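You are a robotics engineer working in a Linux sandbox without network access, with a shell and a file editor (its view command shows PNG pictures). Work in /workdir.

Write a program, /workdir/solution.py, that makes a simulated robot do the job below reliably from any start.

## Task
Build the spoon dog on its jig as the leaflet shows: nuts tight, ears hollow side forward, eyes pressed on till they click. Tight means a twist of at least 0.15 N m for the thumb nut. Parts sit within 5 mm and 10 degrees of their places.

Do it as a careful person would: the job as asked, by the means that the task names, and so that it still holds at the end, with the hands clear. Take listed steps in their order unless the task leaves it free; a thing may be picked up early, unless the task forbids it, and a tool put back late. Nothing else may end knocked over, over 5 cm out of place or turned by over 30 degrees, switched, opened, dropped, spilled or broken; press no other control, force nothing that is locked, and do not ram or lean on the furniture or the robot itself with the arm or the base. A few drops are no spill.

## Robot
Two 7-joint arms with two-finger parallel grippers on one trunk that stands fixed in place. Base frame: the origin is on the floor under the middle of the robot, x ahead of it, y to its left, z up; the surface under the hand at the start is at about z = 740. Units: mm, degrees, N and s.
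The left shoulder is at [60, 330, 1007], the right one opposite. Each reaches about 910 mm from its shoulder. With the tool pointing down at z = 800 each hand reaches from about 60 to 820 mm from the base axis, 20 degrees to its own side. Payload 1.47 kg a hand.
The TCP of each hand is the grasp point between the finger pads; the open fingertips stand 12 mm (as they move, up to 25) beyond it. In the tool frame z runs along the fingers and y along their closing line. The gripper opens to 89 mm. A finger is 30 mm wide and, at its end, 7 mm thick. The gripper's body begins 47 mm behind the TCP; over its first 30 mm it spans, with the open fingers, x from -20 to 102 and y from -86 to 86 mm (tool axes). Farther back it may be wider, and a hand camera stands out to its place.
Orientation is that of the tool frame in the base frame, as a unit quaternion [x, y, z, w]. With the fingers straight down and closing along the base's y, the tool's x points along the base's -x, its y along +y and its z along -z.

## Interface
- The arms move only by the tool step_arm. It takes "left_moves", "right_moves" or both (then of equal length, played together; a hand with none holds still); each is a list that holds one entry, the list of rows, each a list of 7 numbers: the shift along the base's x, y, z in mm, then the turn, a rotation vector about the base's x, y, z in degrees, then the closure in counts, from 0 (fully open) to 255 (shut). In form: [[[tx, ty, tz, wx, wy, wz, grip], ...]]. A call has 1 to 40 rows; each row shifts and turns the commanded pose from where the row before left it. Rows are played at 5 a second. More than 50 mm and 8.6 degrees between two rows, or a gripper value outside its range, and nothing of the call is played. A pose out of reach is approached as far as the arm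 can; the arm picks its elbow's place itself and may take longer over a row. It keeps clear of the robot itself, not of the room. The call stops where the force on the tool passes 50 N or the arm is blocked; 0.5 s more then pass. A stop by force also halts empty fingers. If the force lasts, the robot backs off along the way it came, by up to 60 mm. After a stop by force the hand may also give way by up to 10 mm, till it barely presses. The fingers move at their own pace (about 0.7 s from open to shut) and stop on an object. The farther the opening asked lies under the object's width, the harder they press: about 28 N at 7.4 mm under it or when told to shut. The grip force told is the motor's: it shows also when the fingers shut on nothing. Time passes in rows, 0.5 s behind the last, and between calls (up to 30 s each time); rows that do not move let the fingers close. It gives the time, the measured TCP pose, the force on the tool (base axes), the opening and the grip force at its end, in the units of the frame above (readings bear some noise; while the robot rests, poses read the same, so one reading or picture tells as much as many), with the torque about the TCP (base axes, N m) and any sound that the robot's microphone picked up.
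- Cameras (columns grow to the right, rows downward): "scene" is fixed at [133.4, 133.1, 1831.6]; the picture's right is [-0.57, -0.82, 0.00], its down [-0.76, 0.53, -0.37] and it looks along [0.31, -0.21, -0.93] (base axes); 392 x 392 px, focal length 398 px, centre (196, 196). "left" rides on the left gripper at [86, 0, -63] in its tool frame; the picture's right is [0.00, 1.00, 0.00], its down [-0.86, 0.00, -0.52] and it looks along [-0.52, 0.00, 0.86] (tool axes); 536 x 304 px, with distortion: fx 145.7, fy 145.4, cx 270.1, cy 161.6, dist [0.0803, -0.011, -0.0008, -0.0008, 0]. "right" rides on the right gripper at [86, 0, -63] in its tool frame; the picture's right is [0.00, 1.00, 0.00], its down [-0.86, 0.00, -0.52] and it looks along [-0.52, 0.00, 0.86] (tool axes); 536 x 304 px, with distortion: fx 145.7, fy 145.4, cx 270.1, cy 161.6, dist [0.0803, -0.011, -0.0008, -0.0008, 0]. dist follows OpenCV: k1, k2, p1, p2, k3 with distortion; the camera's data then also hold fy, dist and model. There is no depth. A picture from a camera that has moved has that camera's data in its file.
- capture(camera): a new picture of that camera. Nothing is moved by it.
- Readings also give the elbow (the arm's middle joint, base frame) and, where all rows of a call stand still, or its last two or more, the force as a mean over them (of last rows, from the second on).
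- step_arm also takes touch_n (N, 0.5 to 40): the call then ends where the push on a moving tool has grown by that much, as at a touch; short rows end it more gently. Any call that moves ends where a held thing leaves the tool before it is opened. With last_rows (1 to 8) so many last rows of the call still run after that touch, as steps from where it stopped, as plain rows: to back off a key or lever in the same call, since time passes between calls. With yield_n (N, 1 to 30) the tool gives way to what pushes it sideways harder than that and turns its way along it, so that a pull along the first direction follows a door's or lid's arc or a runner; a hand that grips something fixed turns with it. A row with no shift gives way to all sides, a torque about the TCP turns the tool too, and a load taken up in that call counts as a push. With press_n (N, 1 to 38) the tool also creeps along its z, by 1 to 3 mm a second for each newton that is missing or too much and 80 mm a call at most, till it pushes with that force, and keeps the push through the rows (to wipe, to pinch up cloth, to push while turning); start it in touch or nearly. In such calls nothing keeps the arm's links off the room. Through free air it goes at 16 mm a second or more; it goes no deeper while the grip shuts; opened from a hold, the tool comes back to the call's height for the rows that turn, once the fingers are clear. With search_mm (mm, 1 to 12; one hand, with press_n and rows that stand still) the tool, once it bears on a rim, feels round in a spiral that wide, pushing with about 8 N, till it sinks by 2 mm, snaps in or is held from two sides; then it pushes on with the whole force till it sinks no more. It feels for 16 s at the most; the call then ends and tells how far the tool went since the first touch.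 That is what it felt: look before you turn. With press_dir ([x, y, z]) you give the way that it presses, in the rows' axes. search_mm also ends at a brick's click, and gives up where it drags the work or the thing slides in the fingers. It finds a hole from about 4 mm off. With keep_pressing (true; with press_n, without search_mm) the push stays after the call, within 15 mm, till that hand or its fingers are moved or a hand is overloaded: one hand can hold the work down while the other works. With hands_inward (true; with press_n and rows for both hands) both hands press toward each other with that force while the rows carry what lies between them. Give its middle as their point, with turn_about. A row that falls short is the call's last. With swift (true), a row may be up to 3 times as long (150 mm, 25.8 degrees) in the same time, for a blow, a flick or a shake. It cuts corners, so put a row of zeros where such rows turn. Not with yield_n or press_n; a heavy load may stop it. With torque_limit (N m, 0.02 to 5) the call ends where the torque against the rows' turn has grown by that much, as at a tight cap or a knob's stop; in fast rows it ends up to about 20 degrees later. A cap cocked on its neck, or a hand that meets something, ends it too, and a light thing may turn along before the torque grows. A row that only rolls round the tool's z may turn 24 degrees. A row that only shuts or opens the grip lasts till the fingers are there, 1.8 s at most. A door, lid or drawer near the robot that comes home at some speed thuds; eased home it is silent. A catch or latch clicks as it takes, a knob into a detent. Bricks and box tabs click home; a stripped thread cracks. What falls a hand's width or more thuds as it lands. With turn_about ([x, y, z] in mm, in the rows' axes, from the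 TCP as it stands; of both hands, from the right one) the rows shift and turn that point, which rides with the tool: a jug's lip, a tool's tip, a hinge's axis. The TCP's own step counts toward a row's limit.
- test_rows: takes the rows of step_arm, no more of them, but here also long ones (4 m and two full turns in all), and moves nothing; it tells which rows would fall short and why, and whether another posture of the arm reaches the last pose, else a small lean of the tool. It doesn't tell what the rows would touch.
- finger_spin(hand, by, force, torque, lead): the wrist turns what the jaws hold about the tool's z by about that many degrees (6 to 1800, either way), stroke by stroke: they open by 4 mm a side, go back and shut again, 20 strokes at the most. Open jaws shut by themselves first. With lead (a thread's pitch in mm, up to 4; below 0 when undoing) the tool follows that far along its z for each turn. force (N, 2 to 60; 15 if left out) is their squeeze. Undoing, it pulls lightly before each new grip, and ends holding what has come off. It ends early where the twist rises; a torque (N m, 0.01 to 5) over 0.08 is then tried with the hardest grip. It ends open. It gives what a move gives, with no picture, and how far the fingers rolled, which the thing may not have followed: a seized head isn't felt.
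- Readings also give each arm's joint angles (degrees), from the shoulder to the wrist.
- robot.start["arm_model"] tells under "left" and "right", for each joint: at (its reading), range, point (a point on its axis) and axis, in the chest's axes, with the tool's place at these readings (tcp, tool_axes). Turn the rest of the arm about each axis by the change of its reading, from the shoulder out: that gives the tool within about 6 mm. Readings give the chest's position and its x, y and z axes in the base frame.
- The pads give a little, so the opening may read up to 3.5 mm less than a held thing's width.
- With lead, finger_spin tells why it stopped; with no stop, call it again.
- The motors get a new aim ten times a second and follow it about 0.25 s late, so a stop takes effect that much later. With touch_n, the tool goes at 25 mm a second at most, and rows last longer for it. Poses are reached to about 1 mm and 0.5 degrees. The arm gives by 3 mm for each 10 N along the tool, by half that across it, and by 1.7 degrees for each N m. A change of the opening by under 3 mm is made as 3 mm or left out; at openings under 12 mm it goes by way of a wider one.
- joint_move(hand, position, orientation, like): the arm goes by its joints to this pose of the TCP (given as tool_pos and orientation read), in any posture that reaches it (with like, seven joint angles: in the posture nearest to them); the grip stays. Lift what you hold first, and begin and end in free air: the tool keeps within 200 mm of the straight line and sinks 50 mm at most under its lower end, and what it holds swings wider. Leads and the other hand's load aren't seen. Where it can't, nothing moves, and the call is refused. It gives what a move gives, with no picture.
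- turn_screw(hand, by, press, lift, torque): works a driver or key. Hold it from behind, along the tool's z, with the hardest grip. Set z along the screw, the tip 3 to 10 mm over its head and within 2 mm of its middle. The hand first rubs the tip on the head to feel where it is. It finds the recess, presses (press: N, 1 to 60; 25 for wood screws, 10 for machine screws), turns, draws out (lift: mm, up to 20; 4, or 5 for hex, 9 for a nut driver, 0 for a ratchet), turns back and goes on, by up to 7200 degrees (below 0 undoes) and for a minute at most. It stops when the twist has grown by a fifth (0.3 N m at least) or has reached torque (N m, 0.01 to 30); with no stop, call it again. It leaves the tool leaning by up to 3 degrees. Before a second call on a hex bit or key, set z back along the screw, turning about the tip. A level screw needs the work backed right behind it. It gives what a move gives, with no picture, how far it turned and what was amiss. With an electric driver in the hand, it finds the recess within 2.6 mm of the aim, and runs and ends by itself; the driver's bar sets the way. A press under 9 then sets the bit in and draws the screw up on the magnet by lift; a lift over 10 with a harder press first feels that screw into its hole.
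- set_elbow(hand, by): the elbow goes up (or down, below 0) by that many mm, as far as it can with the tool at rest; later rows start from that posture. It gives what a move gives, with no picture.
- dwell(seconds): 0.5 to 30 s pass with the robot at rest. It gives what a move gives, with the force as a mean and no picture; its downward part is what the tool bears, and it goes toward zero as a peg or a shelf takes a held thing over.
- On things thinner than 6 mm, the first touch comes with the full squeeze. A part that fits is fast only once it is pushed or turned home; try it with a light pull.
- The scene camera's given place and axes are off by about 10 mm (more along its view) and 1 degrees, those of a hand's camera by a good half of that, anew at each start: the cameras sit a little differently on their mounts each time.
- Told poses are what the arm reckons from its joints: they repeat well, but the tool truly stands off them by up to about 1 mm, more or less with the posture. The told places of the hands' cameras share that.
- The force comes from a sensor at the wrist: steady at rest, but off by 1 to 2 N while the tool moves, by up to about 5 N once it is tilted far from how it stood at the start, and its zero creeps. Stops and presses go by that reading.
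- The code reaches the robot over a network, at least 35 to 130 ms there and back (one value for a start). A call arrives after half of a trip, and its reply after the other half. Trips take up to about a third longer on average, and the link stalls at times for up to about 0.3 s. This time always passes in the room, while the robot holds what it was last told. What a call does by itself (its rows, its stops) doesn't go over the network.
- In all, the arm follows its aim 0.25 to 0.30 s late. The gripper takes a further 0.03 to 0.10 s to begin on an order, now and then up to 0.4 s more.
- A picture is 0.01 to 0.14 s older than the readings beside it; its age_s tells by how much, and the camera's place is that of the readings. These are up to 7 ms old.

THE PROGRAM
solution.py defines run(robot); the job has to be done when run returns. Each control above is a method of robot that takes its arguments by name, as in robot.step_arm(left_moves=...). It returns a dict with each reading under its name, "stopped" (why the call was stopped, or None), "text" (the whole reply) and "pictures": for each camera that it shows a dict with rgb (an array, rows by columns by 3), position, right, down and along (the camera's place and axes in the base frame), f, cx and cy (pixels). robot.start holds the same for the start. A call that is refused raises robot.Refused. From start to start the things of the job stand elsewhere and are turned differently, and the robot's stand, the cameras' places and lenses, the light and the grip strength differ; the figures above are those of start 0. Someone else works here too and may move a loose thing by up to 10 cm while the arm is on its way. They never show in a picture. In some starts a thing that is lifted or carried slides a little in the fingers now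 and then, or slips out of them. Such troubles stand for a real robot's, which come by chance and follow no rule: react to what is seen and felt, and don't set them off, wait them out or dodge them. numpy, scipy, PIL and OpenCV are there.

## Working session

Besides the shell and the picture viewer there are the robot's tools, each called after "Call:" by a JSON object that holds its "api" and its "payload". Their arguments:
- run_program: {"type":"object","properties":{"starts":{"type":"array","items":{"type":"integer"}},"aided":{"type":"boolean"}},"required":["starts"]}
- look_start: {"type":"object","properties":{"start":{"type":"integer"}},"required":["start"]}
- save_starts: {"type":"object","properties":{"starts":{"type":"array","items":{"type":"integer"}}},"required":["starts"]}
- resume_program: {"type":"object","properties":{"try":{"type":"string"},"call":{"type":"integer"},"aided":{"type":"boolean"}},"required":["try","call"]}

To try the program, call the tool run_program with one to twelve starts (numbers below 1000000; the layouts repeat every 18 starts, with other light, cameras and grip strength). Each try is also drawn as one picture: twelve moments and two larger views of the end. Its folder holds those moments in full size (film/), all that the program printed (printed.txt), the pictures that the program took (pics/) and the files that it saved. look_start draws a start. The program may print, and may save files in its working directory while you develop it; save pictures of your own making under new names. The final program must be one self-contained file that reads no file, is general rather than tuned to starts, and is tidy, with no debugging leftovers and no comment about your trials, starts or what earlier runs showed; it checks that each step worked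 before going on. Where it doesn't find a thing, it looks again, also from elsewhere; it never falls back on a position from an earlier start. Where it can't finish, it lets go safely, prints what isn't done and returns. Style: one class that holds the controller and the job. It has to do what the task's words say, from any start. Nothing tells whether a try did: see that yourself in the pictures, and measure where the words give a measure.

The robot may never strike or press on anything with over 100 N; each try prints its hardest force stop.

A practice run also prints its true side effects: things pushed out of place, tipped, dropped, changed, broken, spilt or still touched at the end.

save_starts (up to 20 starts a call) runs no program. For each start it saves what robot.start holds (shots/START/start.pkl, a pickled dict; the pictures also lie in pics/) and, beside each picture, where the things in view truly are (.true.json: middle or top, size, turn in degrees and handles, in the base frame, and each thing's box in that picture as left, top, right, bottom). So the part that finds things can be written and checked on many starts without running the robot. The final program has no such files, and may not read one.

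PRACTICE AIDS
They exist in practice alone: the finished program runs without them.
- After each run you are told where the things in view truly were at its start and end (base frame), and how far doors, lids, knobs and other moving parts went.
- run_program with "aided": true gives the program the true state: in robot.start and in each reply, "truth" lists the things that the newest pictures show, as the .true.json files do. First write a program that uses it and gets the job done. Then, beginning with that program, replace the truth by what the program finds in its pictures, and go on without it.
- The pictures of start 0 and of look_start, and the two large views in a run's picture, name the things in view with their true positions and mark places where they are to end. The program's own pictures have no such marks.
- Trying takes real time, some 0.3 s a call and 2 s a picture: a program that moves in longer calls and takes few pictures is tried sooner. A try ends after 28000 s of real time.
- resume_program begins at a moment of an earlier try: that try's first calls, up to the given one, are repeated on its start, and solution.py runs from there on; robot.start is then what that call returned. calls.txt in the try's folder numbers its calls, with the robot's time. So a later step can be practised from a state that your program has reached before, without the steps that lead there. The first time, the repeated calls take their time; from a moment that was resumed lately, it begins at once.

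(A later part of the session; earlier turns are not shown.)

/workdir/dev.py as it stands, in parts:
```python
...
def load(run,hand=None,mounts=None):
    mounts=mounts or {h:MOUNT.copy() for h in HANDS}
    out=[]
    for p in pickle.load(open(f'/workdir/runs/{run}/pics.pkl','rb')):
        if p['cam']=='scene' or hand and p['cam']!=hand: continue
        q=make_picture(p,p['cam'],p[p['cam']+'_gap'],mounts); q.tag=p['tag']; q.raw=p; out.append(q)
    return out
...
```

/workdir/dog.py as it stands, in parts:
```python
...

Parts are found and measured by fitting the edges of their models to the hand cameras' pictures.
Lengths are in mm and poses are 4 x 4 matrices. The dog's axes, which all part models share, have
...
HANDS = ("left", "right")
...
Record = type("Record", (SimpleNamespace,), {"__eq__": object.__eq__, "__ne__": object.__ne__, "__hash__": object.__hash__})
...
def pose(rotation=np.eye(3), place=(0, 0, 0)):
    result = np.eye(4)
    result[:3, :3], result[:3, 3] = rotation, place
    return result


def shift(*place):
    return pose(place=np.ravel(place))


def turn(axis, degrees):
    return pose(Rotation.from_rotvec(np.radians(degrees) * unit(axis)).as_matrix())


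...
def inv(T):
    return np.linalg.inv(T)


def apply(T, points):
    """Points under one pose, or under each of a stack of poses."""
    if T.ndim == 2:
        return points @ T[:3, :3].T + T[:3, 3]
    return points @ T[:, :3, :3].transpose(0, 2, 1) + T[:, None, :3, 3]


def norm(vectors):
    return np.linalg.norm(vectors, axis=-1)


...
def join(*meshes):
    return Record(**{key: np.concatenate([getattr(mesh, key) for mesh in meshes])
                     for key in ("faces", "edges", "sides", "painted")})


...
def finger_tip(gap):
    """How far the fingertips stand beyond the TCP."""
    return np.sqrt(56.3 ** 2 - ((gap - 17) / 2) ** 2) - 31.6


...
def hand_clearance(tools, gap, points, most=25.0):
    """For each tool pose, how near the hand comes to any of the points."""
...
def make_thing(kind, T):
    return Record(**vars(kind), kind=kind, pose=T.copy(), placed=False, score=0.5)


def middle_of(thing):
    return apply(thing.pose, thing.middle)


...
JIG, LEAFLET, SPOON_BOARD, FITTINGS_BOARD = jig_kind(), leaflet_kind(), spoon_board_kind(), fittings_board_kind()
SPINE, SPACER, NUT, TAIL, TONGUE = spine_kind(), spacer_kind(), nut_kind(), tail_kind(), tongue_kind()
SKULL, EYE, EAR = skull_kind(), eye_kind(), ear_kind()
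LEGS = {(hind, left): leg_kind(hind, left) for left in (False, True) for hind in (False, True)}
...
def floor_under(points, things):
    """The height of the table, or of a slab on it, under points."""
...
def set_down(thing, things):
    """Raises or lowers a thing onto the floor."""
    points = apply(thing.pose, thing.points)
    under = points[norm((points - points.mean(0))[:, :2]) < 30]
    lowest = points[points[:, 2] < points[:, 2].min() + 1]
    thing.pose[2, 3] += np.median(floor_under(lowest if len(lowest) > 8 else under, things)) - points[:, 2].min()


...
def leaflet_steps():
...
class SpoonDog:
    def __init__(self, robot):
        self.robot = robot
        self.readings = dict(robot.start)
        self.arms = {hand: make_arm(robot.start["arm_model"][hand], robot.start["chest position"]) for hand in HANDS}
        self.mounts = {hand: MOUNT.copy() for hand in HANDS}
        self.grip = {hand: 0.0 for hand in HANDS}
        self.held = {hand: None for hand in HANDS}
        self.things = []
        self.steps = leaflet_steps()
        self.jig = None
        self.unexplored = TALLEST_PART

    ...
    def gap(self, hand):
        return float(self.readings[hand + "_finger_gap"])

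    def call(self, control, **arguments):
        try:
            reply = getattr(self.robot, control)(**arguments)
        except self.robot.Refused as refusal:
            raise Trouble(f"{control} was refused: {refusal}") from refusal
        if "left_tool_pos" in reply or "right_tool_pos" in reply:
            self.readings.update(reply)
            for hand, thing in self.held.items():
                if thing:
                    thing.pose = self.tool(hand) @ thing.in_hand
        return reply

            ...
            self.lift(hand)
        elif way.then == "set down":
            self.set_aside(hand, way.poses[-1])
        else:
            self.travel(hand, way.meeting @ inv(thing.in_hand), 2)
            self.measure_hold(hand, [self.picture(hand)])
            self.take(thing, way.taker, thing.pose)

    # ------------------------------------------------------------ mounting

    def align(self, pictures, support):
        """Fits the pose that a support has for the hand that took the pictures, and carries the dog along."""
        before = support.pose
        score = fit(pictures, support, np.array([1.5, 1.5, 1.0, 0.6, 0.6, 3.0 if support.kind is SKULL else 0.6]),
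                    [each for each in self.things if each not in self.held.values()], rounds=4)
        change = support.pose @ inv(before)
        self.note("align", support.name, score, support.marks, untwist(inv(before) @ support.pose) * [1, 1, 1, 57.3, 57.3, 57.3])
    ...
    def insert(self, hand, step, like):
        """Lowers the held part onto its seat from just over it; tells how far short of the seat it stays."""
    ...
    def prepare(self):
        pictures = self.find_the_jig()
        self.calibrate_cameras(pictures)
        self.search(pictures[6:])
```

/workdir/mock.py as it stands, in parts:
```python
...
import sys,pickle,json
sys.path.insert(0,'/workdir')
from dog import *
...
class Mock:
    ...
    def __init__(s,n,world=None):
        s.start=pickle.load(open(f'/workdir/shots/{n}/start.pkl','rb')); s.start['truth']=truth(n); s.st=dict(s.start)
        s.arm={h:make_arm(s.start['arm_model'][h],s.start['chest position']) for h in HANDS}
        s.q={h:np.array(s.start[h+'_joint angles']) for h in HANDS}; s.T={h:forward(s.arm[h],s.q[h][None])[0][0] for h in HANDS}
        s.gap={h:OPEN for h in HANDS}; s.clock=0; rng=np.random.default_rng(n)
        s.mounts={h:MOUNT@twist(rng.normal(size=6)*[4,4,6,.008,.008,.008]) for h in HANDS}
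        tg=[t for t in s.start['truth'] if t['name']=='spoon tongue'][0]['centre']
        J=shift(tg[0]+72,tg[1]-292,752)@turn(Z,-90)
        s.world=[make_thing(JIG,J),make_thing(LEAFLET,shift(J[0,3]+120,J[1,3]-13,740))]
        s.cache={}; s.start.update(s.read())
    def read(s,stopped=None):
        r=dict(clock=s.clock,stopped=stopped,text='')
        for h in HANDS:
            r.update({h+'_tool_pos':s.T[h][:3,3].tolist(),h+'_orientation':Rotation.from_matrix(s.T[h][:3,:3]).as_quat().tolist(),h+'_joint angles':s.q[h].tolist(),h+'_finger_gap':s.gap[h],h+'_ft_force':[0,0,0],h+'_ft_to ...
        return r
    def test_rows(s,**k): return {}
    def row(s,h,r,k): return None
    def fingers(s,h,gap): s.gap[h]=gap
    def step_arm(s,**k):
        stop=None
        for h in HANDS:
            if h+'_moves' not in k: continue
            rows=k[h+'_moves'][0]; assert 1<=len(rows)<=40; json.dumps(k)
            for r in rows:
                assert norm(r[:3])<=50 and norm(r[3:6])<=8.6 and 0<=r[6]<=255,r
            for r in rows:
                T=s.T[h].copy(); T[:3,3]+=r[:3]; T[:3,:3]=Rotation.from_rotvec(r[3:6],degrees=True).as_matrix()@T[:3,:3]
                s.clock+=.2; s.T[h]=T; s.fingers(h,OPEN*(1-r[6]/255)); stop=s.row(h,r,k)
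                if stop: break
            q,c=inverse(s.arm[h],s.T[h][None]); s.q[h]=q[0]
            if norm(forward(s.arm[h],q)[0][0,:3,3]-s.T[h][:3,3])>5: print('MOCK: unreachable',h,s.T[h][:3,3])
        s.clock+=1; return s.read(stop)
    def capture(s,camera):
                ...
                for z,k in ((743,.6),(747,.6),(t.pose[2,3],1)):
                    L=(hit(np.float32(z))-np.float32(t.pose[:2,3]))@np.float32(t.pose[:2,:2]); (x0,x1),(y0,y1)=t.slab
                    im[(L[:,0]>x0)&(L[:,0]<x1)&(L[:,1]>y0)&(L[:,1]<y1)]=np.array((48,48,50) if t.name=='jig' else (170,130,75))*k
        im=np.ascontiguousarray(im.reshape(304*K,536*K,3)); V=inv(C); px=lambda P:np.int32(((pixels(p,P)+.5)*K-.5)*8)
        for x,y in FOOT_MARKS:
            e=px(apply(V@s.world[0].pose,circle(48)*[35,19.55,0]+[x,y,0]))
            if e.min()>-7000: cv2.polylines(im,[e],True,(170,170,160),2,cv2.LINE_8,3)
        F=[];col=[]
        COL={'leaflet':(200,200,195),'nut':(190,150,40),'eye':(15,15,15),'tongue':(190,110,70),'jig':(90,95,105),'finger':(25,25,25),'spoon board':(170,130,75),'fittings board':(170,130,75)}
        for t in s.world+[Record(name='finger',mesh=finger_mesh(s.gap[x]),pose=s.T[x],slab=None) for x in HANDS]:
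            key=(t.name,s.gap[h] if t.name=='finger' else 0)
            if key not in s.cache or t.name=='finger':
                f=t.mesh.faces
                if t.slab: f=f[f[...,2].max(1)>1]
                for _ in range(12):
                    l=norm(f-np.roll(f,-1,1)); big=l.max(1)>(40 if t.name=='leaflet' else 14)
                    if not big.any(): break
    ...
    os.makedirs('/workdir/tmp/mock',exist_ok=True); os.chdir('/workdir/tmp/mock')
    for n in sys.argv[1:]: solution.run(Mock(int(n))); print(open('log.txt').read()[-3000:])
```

```bash
cd /workdir; cat > harness.py <<'E'
import sys,pickle,time,traceback,os
sys.path.insert(0,'/workdir')
from dog import *
np.set_printoptions(precision=1,suppress=True,linewidth=200)
KINDS={k.name:k for k in (JIG,LEAFLET,SPOON_BOARD,FITTINGS_BOARD,SPINE,*LEGS.values(),NUT,EYE,SPACER,TAIL,TONGUE,SKULL,EAR)}
def fmt(x):
    if isinstance(x,(float,np.floating)): return '%.2f'%x
    if isinstance(x,np.ndarray): return '['+' '.join('%.1f'%v if abs(v)<100 else '%.0f'%v for v in x.ravel())+']'
    if isinstance(x,(list,tuple)): return '('+' '.join(fmt(v) for v in x)+')'
    return str(x)
class Dev(SpoonDog):
    def __init__(s,robot,resume=None):
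        s.log=open('log.txt','w',buffering=1); s.pics=[]; s.tag=''; s.n=0; s.np=0; s.start=robot.start
        if resume:
            c=pickle.load(open(resume,'rb')); now=dict(robot.start); robot.start={**c['start'],**now}; s.start=robot.start
        super().__init__(robot)
        if resume:
            s.n=c['n']; s.mounts.update(c['mounts']); s.grip=c['grip']; s.unexplored=0.0; s.readings={**c['readings'],**now}
            for name,extra in c['things']:
                t=make_thing(KINDS[name],np.eye(4)); vars(t).update(extra); s.things.append(t)
            s.jig=s.things[0]
            for h,i in c['held'].items(): s.held[h]=None if i is None else s.things[i]
            for st,i in zip(s.steps,c['done']): st.thing=None if i is None else s.things[i]
    def checkpoint(s):
        ix=lambda t:s.things.index(t) if t in s.things else None
        pickle.dump(dict(n=s.n,start={k:v for k,v in s.start.items() if k in('arm_model','chest position')},mounts=s.mounts,grip=s.grip,
          readings={k:v for k,v in s.readings.items() if k not in('pictures',)},
          things=[(t.name,{k:v for k,v in vars(t).items() if k not in vars(t.kind) and k!='kind'}) for t in s.things],
          held={h:ix(t) for h,t in s.held.items()},done=[ix(st.thing) for st in s.steps]),open(f'c{s.n}.pkl','wb'))
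    def note(s,*w):
        print('[%d t%.0f c%.0f p%d]'%(s.n,s.readings['clock'],time.process_time(),s.np),*[fmt(x) for x in w],file=s.log)
    def call(s,control,**a):
        s.n+=1
        r=super().call(control,**a)
        if r.get('stopped') and 'touch_n' not in a: s.note('stopped',control,r['stopped'])
        if 'left_tool_pos' in r or 'right_tool_pos' in r:
            with open('calls.log','a') as f: print(s.n,control,{k:v for k,v in a.items() if not k.endswith('_moves')},repr(r.get('text'))[:1500],file=f)
        return r
    def picture(s,hand):
        p=super().picture(hand); q=Record(**vars(p)); q.n=s.n; q.tag=s.tag; q.world=[(t.name,t.pose.copy()) for t in s.things]; q.load=q.load.astype(np.float16)
        q.held={h:(t.name,t.in_hand.copy()) for h,t in s.held.items() if t}
        os.makedirs('p',exist_ok=True); pickle.dump(q,open(f'p/{s.np}.pkl','wb')); s.np+=1; return p
    def do(s,step):
        s.checkpoint(); s.note('=====',step.name); s.tag=step.name
        return super().do(step)
    def mount(s,step,way):
        s.checkpoint(); s.note('--- mount')
        return super().mount(step,way)
def guarded(d,f):
    try: f(d)
    except Exception: print(traceback.format_exc()[-600:]); d.note(traceback.format_exc())
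    d.note('END')
E
cat > solution.py <<'E'
import sys
sys.path.insert(0,'/workdir')
def run(robot):
    from harness import Dev,guarded
    guarded(Dev(robot),job)
def job(d):
    d.prepare()
    for step in d.steps: d.do(step)
E
python3 - <<'E'
s=open('/workdir/mock.py').read()
s=s.replace('''        s.cache={}; s.start.update(s.read())''','''        from harness import KINDS
        s.world=[make_thing(KINDS[k],T) for k,T in pickle.load(open(f'/workdir/tmp/w_{n}.pkl','rb'))]
        s.world[0].pose=shift(*s.world[0].pose[:2,3],752)@turn(Z,-90)
        for t in s.world:
            t.by={}
            if t.kind in (NUT,EYE,*LEGS.values()): set_down(t,s.world)
        s.steps=leaflet_steps(); s.rng=rng; s.said=set(); s.force={h:[0,0,0] for h in HANDS}
        s.cache={}; s.start.update(s.read())''')
a=s.index('    def row(s,h,r,k)'); b=s.index('    def step_arm')
s=s[:a]+'''    def say(s,*w):
        if w[:3] not in s.said: s.said.add(w[:3]); print('MOCK t%.0f'%s.clock,*w,file=open('log.txt','a') if 0 else sys.stdout)
    def seat(s,t):
        best=None
        for st in s.steps:
            sup=[x for x in s.world if x.kind is st.support][0]
            if st.kind is t.kind and (st.support is JIG or sup.placed):
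                G=sup.pose@st.seat; ref=np.array([[0,0,0.],[100,0,0]]) if t.kind is SPINE else np.array([[0,0,100.]]) if 'leg' in t.name else np.zeros((1,3))
                P=min((apply(t.pose@L,ref)-apply(G,ref) for L in t.likes[::24]),key=lambda d:abs(d[0,2])); e=norm(P[:,:2]).max()
                if e<6 and P[0,2]<st.entry+1 and P[0,2]>-8: best=(st,G,e,P[0,2])
        return best
    def row(s,h,r,k):
        for t in s.world:
            if h in t.by and len(t.by)==1:
                t.pose=s.T[h]@t.by[h]; z=s.seat(t); deep=0
                if z: deep=(z[0].entry if z[2]>1.3 else z[0].entry-2 if z[0].finish!='rest' and not k.get('press_n') else 0)-z[3]
                elif 'touch_n' in k: P=apply(t.pose,t.points); deep=(floor_under(P,s.world)-P[:,2]).max()
                if deep>0:
                    s.T[h][2,3]+=deep; t.pose=s.T[h]@t.by[h]
                    if z: s.say('contact',z[0].name,round(z[2],1))
                    if 'touch_n' in k: return 'touch'
        for t in s.world:
            if h not in t.by and norm(middle_of(t)-s.T[h][:3,3])<400:
                d=hand_clearance(s.T[h][None],s.gap[h],apply(t.pose,t.points),2.)[0]
                if d<-1.2: s.say('COLLISION',h,t.name,round(d,1))
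    def fingers(s,h,gap):
        held=[t for t in s.world if h in t.by]
        if held and gap<s.gap[h]+.5: return
        if held:
            t=held[0]; del t.by[h]; z=s.seat(t)
            if not t.by:
                if z and z[3]<z[0].entry-1: t.pose=z[1].copy(); t.placed=True; s.say('placed',z[0].name)
                else: p=t.pose[2,3]; set_down(t,s.world); s.say('released',t.name,round(p-t.pose[2,3],1))
        elif gap<s.gap[h]-.5:
            tip=finger_tip(20)
            for t in s.world:
                P=apply(inv(s.T[h])@t.pose,t.points); P=P[(abs(P[:,0])<15)&(P[:,2]<tip)&(P[:,2]>tip-42)&(abs(P[:,1])<s.gap[h]/2)]
                if len(P) and np.ptp(P[:,1])>gap:
                    if not t.placed and not t.by: t.pose=s.T[h]@shift(0,-(P[:,1].max()+P[:,1].min())/2,0)@inv(s.T[h])@t.pose
                    t.by[h]=inv(s.T[h])@t.pose; s.gap[h]=max(np.ptp(P[:,1])-.5,.5); return
        s.gap[h]=gap
    def dwell(s,seconds): s.clock+=seconds; return s.read()
    def finger_spin(s,hand,**k):
        t=[t for t in s.world if hand in t.by][0]; z=s.seat(t); s.T[hand][2,3]-=z[3]; t.pose=s.T[hand]@t.by[hand]; s.fingers(hand,s.gap[hand]+8); return s.read('twist')
'''+s[b:]
s=s.replace("T=s.T[h].copy(); T[:3,3]+=r[:3];","T=s.T[h].copy(); T[:3,3]+=r[:3]; T[2,3]-=bool(k.get('press_n'));")
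s=s.replace("'fittings board':(170,130,75)}","'fittings board':(170,130,75),'spacer':(90,90,95)}")
s=s.replace('''    for n in sys.argv[1:]: solution.run(Mock(int(n))); print(open('log.txt').read()[-3000:])''','''    for n in sys.argv[1:]:
        os.makedirs(f'/workdir/tmp/mock/{n}',exist_ok=True); os.chdir(f'/workdir/tmp/mock/{n}'); os.system('rm -rf *'); solution.run(Mock(int(n)))''')
open('/workdir/mock.py','w').write(s)
import pickle,numpy as np,sys
sys.path.insert(0,'/workdir')
from dog import *
for n in (0,1,2,3,4,5,6,7,9):
    w=pickle.load(open(f'/workdir/tmp/w_012_start{n}.pkl','rb'))
    if n==7: w.append(('eye',shift(520,78,752)))
    pickle.dump(w,open(f'/workdir/tmp/w_{n}.pkl','wb'))
E
export OPENBLAS_NUM_THREADS=1 OMP_NUM_THREADS=1
timeout 500 python3 mock.py 1; cut -c1-220 tmp/mock/1/log.txt | tail -40
```

```text
Traceback (most recent call last):
  File "/workdir/harness.py", line 50, in guarded
    try: f(d)
         ~^^^
  File "/workdir/solution.py", line 8, in job
    for step in d.steps: d.do(step)
                         ~~~~^^^^^^
  File "/workdir/harness.py", line 45, in do
    return super().do(step)
           ~~~~~~~~~~^^^^^^
  File "/workdir/dog.py", line 2119, in do
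    raise Trouble(f"the {step.name} can't be mounted")
dog.Trouble: the spine can't be mounted

[37 t58 c7 p14] calibration left 0.77 [1.6 3.6 1.9 -0.6 0.3 0.2] [470 153 752] -90.03
[37 t58 c7 p14] calibration right 0.76 [-2.3 2.6 2.1 0.1 0.1 0.3] [470 153 752] -90.01
[62 t94 c26 p26] found ((right front leg 0.84 [549 -132 791]) (left front leg 0.83 [474 -247 795]) (right hind leg 0.81 [687 -224 791]) (left hind leg 0.79 [446 -84.0 795]) (nut 0.78 [558 -45.0 749]) (nut 0.77 [262 9.0 7
[62 t94 c30 p26] found ((eye 0.85 [316 -65.0 757]) (eye 0.83 [234 -298 747]))
[62 t94 c30 p26] ===== spine
[62 t94 c34 p26] way spine left mount 7.86 width 5.80 tip [0.0 -1.0 14.3] z [0.0 -0.5 -0.9] leans (41 30)
[64 t98 c34 p26] TROUBLE the left hand has no room to come up
[64 t98 c35 p26] way spine left mount 7.86 width 5.80 tip [0.0 -1.0 14.3] z [0.0 -0.5 -0.9] leans (41 30)
[64 t98 c35 p26] TROUBLE the left hand has no room to come up
[64 t98 c36 p26] way spine left mount 7.86 width 5.80 tip [0.0 -1.0 14.3] z [0.0 -0.5 -0.9] leans (41 30)
[64 t98 c36 p26] TROUBLE the left hand has no room to come up
[64 t98 c37 p26] way spine left mount 7.86 width 5.80 tip [0.0 -1.0 14.3] z [0.0 -0.5 -0.9] leans (41 30)
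[64 t98 c37 p26] TROUBLE the left hand has no room to come up
[64 t98 c37 p26] way spine left mount 7.86 width 5.80 tip [0.0 -1.0 14.3] z [0.0 -0.5 -0.9] leans (41 30)
[64 t98 c37 p26] TROUBLE the left hand has no room to come up
[64 t98 c38 p26] way spine left mount 7.86 width 5.80 tip [0.0 -1.0 14.3] z [0.0 -0.5 -0.9] leans (41 30)
[64 t98 c38 p26] TROUBLE the left hand has no room to come up
[64 t98 c39 p26] way spine left mount 7.86 width 5.80 tip [0.0 -1.0 14.3] z [0.0 -0.5 -0.9] leans (41 30)
[64 t98 c39 p26] TROUBLE the left hand has no room to come up
[64 t98 c39 p26] Traceback (most recent call last):
  File "/workdir/harness.py", line 50, in guarded
    try: f(d)
         ~^^^
  File "/workdir/solution.py", line 8, in job
    for step in d.steps: d.do(step)
                         ~~~~^^^^^^
  File "/workdir/harness.py", line 45, in do
    return super().do(step)
           ~~~~~~~~~~^^^^^^
  File "/workdir/dog.py", line 2119, in do
    raise Trouble(f"the {step.name} can't be mounted")
dog.Trouble: the spine can't be mounted

[64 t98 c39 p26] END
```

```bash
cd /workdir; ls; wc -l src/*.py
```

```text
__pycache__
bak
build.py
dev.py
dog.py
harness.py
kin.py
lib.py
mock.py
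pics
py
runs
shots
solution.py
src
start0
tmp
    77 src/a_head.py
   103 src/b_mesh.py
   177 src/c_hand.py
   200 src/d_models.py
   296 src/e_fit.py
   375 src/f_find.py
    80 src/g_grasp.py
   381 src/h_robot.py
   171 src/i_plan.py
   264 src/j_job.py
  2124 total
```

```bash
cd /workdir; cat src/a_head.py src/c_hand.py
```

```text
"""Builds the spoon dog on its jig with both arms.

Parts are found and measured by fitting the edges of their models to the hand cameras' pictures.
Lengths are in mm and poses are 4 x 4 matrices. The dog's axes, which all part models share, have
x toward the tail, y to the dog's right and z up.
"""
import functools
import itertools
from types import SimpleNamespace

import cv2
import numpy as np
from scipy.ndimage import gaussian_filter, map_coordinates, maximum_filter
from scipy.spatial import ConvexHull, cKDTree
from scipy.spatial.transform import Rotation, Slerp

HANDS = ("left", "right")
X, Y, Z = np.eye(3)
Record = type("Record", (SimpleNamespace,), {"__eq__": object.__eq__, "__ne__": object.__ne__, "__hash__": object.__hash__})


# ---------------------------------------------------------------- poses

def pose(rotation=np.eye(3), place=(0, 0, 0)):
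    result = np.eye(4)
    result[:3, :3], result[:3, 3] = rotation, place
    return result


def shift(*place):
    return pose(place=np.ravel(place))


def turn(axis, degrees):
    return pose(Rotation.from_rotvec(np.radians(degrees) * unit(axis)).as_matrix())


def twist(step):
    """The pose of a shift and a rotation vector (radians)."""
    return pose(Rotation.from_rotvec(step[3:]).as_matrix(), step[:3])


def untwist(T):
    return np.concatenate([T[:3, 3], Rotation.from_matrix(T[:3, :3]).as_rotvec()])


def inv(T):
    return np.linalg.inv(T)


def apply(T, points):
    """Points under one pose, or under each of a stack of poses."""
    if T.ndim == 2:
        return points @ T[:3, :3].T + T[:3, 3]
    return points @ T[:, :3, :3].transpose(0, 2, 1) + T[:, None, :3, 3]


def norm(vectors):
    return np.linalg.norm(vectors, axis=-1)


def unit(vectors):
    vectors = np.asarray(vectors, float)
    return vectors / (norm(vectors)[..., None] + 1e-12)


def angle(a, b):
    return np.degrees(np.arccos(np.clip((unit(a) * unit(b)).sum(-1), -1, 1)))


def turned(T):
    """How far a pose turns, in degrees."""
    return np.degrees(norm(untwist(T)[3:]))


def heading(T):
    return np.degrees(np.arctan2(T[1, 0], T[0, 0]))


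# ---------------------------------------------------------------- the hand

OPEN = 88.9
BOTH_FINGERS = (np.eye(4), turn(Z, 180))


def finger_tip(gap):
    """How far the fingertips stand beyond the TCP."""
    return np.sqrt(56.3 ** 2 - ((gap - 17) / 2) ** 2) - 31.6


def counts(gap):
    return float(np.clip(255 * (1 - gap / OPEN), 0, 255))


def finger_mesh(gap):
    tip, inner = finger_tip(gap) - 0.3, gap / 2
    pad = block([(29.4, 7.2, tip - 40), (29.4, 7.2, tip - 1.5), (26.4, 7.2, tip)], 0, inner + 3.6)
    finger = join(pad, box((-7.6, 7.6), (inner + 1, inner + 13.6), (tip - 42, tip - 10)))
    return join(*(moved(side, finger) for side in BOTH_FINGERS))


@functools.lru_cache(maxsize=None)
def finger_screen(gap, pads=True):
    """The triangles with which a hand hides things from its camera."""
    tip, inner = finger_tip(gap), gap / 2
    finger = box((-16, 16), (inner - 2, inner + 24), (tip - 56, tip - 34))
    if pads:
        finger = join(finger, box((-15.7, 15.7), (inner - 0.5, inner + 8), (tip - 42, tip + 0.7)),
                      box((-8.6, 8.6), (inner + 1, inner + 14.6), (tip - 42, tip - 9)))
    return join(*(moved(side, finger) for side in BOTH_FINGERS)).faces


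def hand_boxes(gap):
    """The low and high corners of boxes that hold the half of the hand at y > 0, with room to spare
    round all but the finger."""
    tip, inner = finger_tip(gap), gap / 2
    boxes = np.array([[-15, inner, tip - 42, 15, inner + 7.3, tip],
                      [-8, inner, tip - 42, 8, inner + 13.7, tip - 10],
                      [-18, -1, tip - 58, 18, inner + 25, tip - 39],
                      [-22, -1, -105, 22, min(inner + 54, 92), tip - 50],
                      [-40, -1, -155, 40, 56, -43],
                      [30, -1, -122, 110, 21, -53],
                      [-57, -1, -127, 0, 30, -70],
                      [-52, -1, -265, 52, 52, -150]], np.float32)
    return boxes[:, :3], boxes[:, 3:]


def hand_distance(points, gap):
    """How far points in the tool's axes are from the hand; below zero inside it."""
    low, high = hand_boxes(gap)
    points = np.array(points, np.float32)
    points[:, 1] = np.abs(points[:, 1])
    nearest = np.full(len(points), np.inf, np.float32)
    for a, b in zip(low, high):
        out = np.maximum(a - points, points - b)
        over = np.maximum(out, 0)
        depth = np.maximum(np.maximum(out[:, 0], out[:, 1]), out[:, 2])
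        nearest = np.minimum(nearest, np.sqrt(np.einsum("ij,ij->i", over, over)) + np.minimum(depth, 0))
    return nearest


def hand_clearance(tools, gap, points, most=25.0):
    """For each tool pose, how near the hand comes to any of the points."""
    clear = np.full(len(tools), most)
    if not len(points) or not len(tools):
        return clear
    low, high = hand_boxes(gap)
    low, high = low.min(0) - most, high.max(0) + most
    low[1] = -high[1]
    points = points.astype(np.float32)
    for group in np.array_split(np.arange(len(tools)), len(tools) * len(points) // 400000 + 1):
        local = apply(inv(tools[group]).astype(np.float32), points)
        inside = np.ones(local.shape[:2], bool)
        for axis in range(3):
            inside &= (local[..., axis] > low[axis]) & (local[..., axis] < high[axis])
        np.minimum.at(clear, group[np.nonzero(inside)[0]], hand_distance(local[inside], gap))
    return clear


@functools.lru_cache(maxsize=None)
def hand_points(gap):
    """Points along the edges of the hand's boxes."""
    points = []
    for number, (low, high) in enumerate(zip(*hand_boxes(gap))):
        steps = np.ceil((high - low) / (6 if number < 2 else 16)).astype(int)
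        nodes = np.array(list(itertools.product(*(range(count + 1) for count in steps))))
        points.append(low + (high - low) * nodes[(nodes % steps == 0).sum(1) > 1] / steps)
    points = np.concatenate(points)
    return np.concatenate([points, points * [1, -1, 1]])


# ---------------------------------------------------------------- the arm

REST_POSTURE = np.array([-25.0, -30, 0, 125, 0, 85, 0])
TRUNK = np.array([[70.0, y, z] for y in range(-150, 151, 30) for z in range(700, 1100, 30)])
LINK_BALLS = [(1, 3, 0.0, 85), (1, 3, 0.35, 80), (1, 3, 0.7, 85), (3, 5, 0.0, 100), (3, 5, 0.25, 85),
              (3, 5, 0.5, 85), (3, 5, 0.75, 90), (3, 5, 1.0, 90), (5, 6, 0.7, 70), (5, 6, 1.0, 55)]


def make_arm(model, chest):
    axis = unit(model["axis"])
    cross = np.cross(axis[:, None], np.eye(3)).transpose(0, 2, 1)
    rotation = Rotation.from_matrix(np.transpose(model["tool_axes"])).as_matrix()
    return Record(axis=axis, cross=cross, cross2=cross @ cross, point=np.add(model["point"], chest),
                  at=np.array(model["at"], float), limits=np.array(model["range"], float).T,
                  tool=pose(rotation, np.add(model["tcp"], chest)))


def forward(arm, joints):
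    """The tool's pose and each joint's place and axis, for a stack of postures."""
    change = np.radians(joints - arm.at)[..., None, None]
    turns = np.eye(3) + np.sin(change) * arm.cross + (1 - np.cos(change)) * arm.cross2
    rotation, place = np.tile(np.eye(3), (len(joints), 1, 1)), 0.0
    points, axes = np.empty((2, len(joints), 7, 3))
    for number in range(7):
        points[:, number], axes[:, number] = rotation @ arm.point[number] + place, rotation @ arm.axis[number]
        rotation = rotation @ turns[:, number]
        place = points[:, number] - rotation @ arm.point[number]
    tools = np.tile(np.eye(4), (len(joints), 1, 1))
    tools[:, :3, :3], tools[:, :3, 3] = rotation @ arm.tool[:3, :3], rotation @ arm.tool[:3, 3] + place
    return tools, points, axes


def inverse(arm, tools, seed=None, steps=24):
    """Elbow-up postures for a stack of tool poses, and how awkward each is (infinite out of reach)."""
    low, high = arm.limits.copy()
    low[3] = 32
    if seed is None:
        wrist = tools[:, :3, 3] - 250 * tools[:, :3, 2] - arm.point[0]
        seed = np.tile([0.0, 10, 0, 105, 0, 60, 0], (len(tools), 1))
        seed[:, 0] = np.degrees(np.arctan2(wrist[:, 1], wrist[:, 0])) * arm.axis[0, 2]
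    joints = np.array(np.broadcast_to(seed, (len(tools), 7)))
    for step in range(steps + 1):
        now, points, axes = forward(arm, joints)
        off = Rotation.from_matrix(tools[:, :3, :3] @ now[:, :3, :3].transpose(0, 2, 1)).as_rotvec()
        miss = np.hstack([(tools[:, :3, 3] - now[:, :3, 3]) / 300, off])[..., None]
        if step == steps:
            break
        gain = np.concatenate([np.cross(axes, now[:, None, :3, 3] - points) / 300, axes], 2)
        ease = -0.2 * ((2 * joints - low - high) / (high - low)) ** 9 - np.radians(joints) * [0, 0, 0.1, 0, 0.03, 0, 0]
        ease = ease[..., None] * (3 < step < steps - 5)
        firmness = gain.transpose(0, 2, 1) @ gain + 1e-3 * np.eye(6)
        change = (ease + gain @ np.linalg.solve(firmness, miss - gain.transpose(0, 2, 1) @ ease))[..., 0]
        roll = change[:, 6]
        change[:, :6] /= np.maximum(1, np.abs(change[:, :6]).max(1, keepdims=True) / 0.5)
        if step == 0:
            change[:, :6] *= np.abs(roll[:, None]) < 0.5
        joints += np.degrees(change)
        joints[:, 6] = (joints[:, 6] + 180) % 360 - 180
        joints = np.clip(joints, low + 1, high - 1)
    room = np.minimum(joints - low, high - joints).min(1)
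    awkward = 2 * (np.maximum(0, 30 - room) / 22) ** 2 + (joints[:, 2] / 60) ** 2 + (joints[:, 4] / 110) ** 2
    return joints, np.where((norm(miss[..., 0]) < 0.004) & (room > 8), awkward, np.inf)


def link_balls(arm, joints):
    """The middles and radii of balls that hold the arm's links."""
    points = forward(arm, joints)[1]
    middles = [points[:, a] * (1 - share) + points[:, b] * share for a, b, share, _ in LINK_BALLS]
    return np.stack(middles, 1), np.array([radius for *_, radius in LINK_BALLS])


def rows_along(tools, grip, stride, swing=8.0):
    """Rows for step_arm that lead through the poses in steps of at most that many mm and degrees."""
    tools = np.array(tools)
    turns = Rotation.from_matrix(tools[:, :3, :3])
    length = np.maximum(norm(np.diff(tools[:, :3, 3], axis=0)) / stride,
                        np.degrees((turns[1:] * turns[:-1].inv()).magnitude()) / swing)
    marks = np.concatenate([[0], np.cumsum(length + 1e-6)])
    stops = np.linspace(0, marks[-1], int(marks[-1]) + 2)
    places = np.column_stack([np.interp(stops, marks, tools[:, axis, 3]) for axis in range(3)])
    turns = Slerp(marks, turns)(stops)
    steps = np.hstack([np.diff(places, axis=0), (turns[1:] * turns[:-1].inv()).as_rotvec(degrees=True)])
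    return [[*step, grip] for step in steps.tolist()]
```

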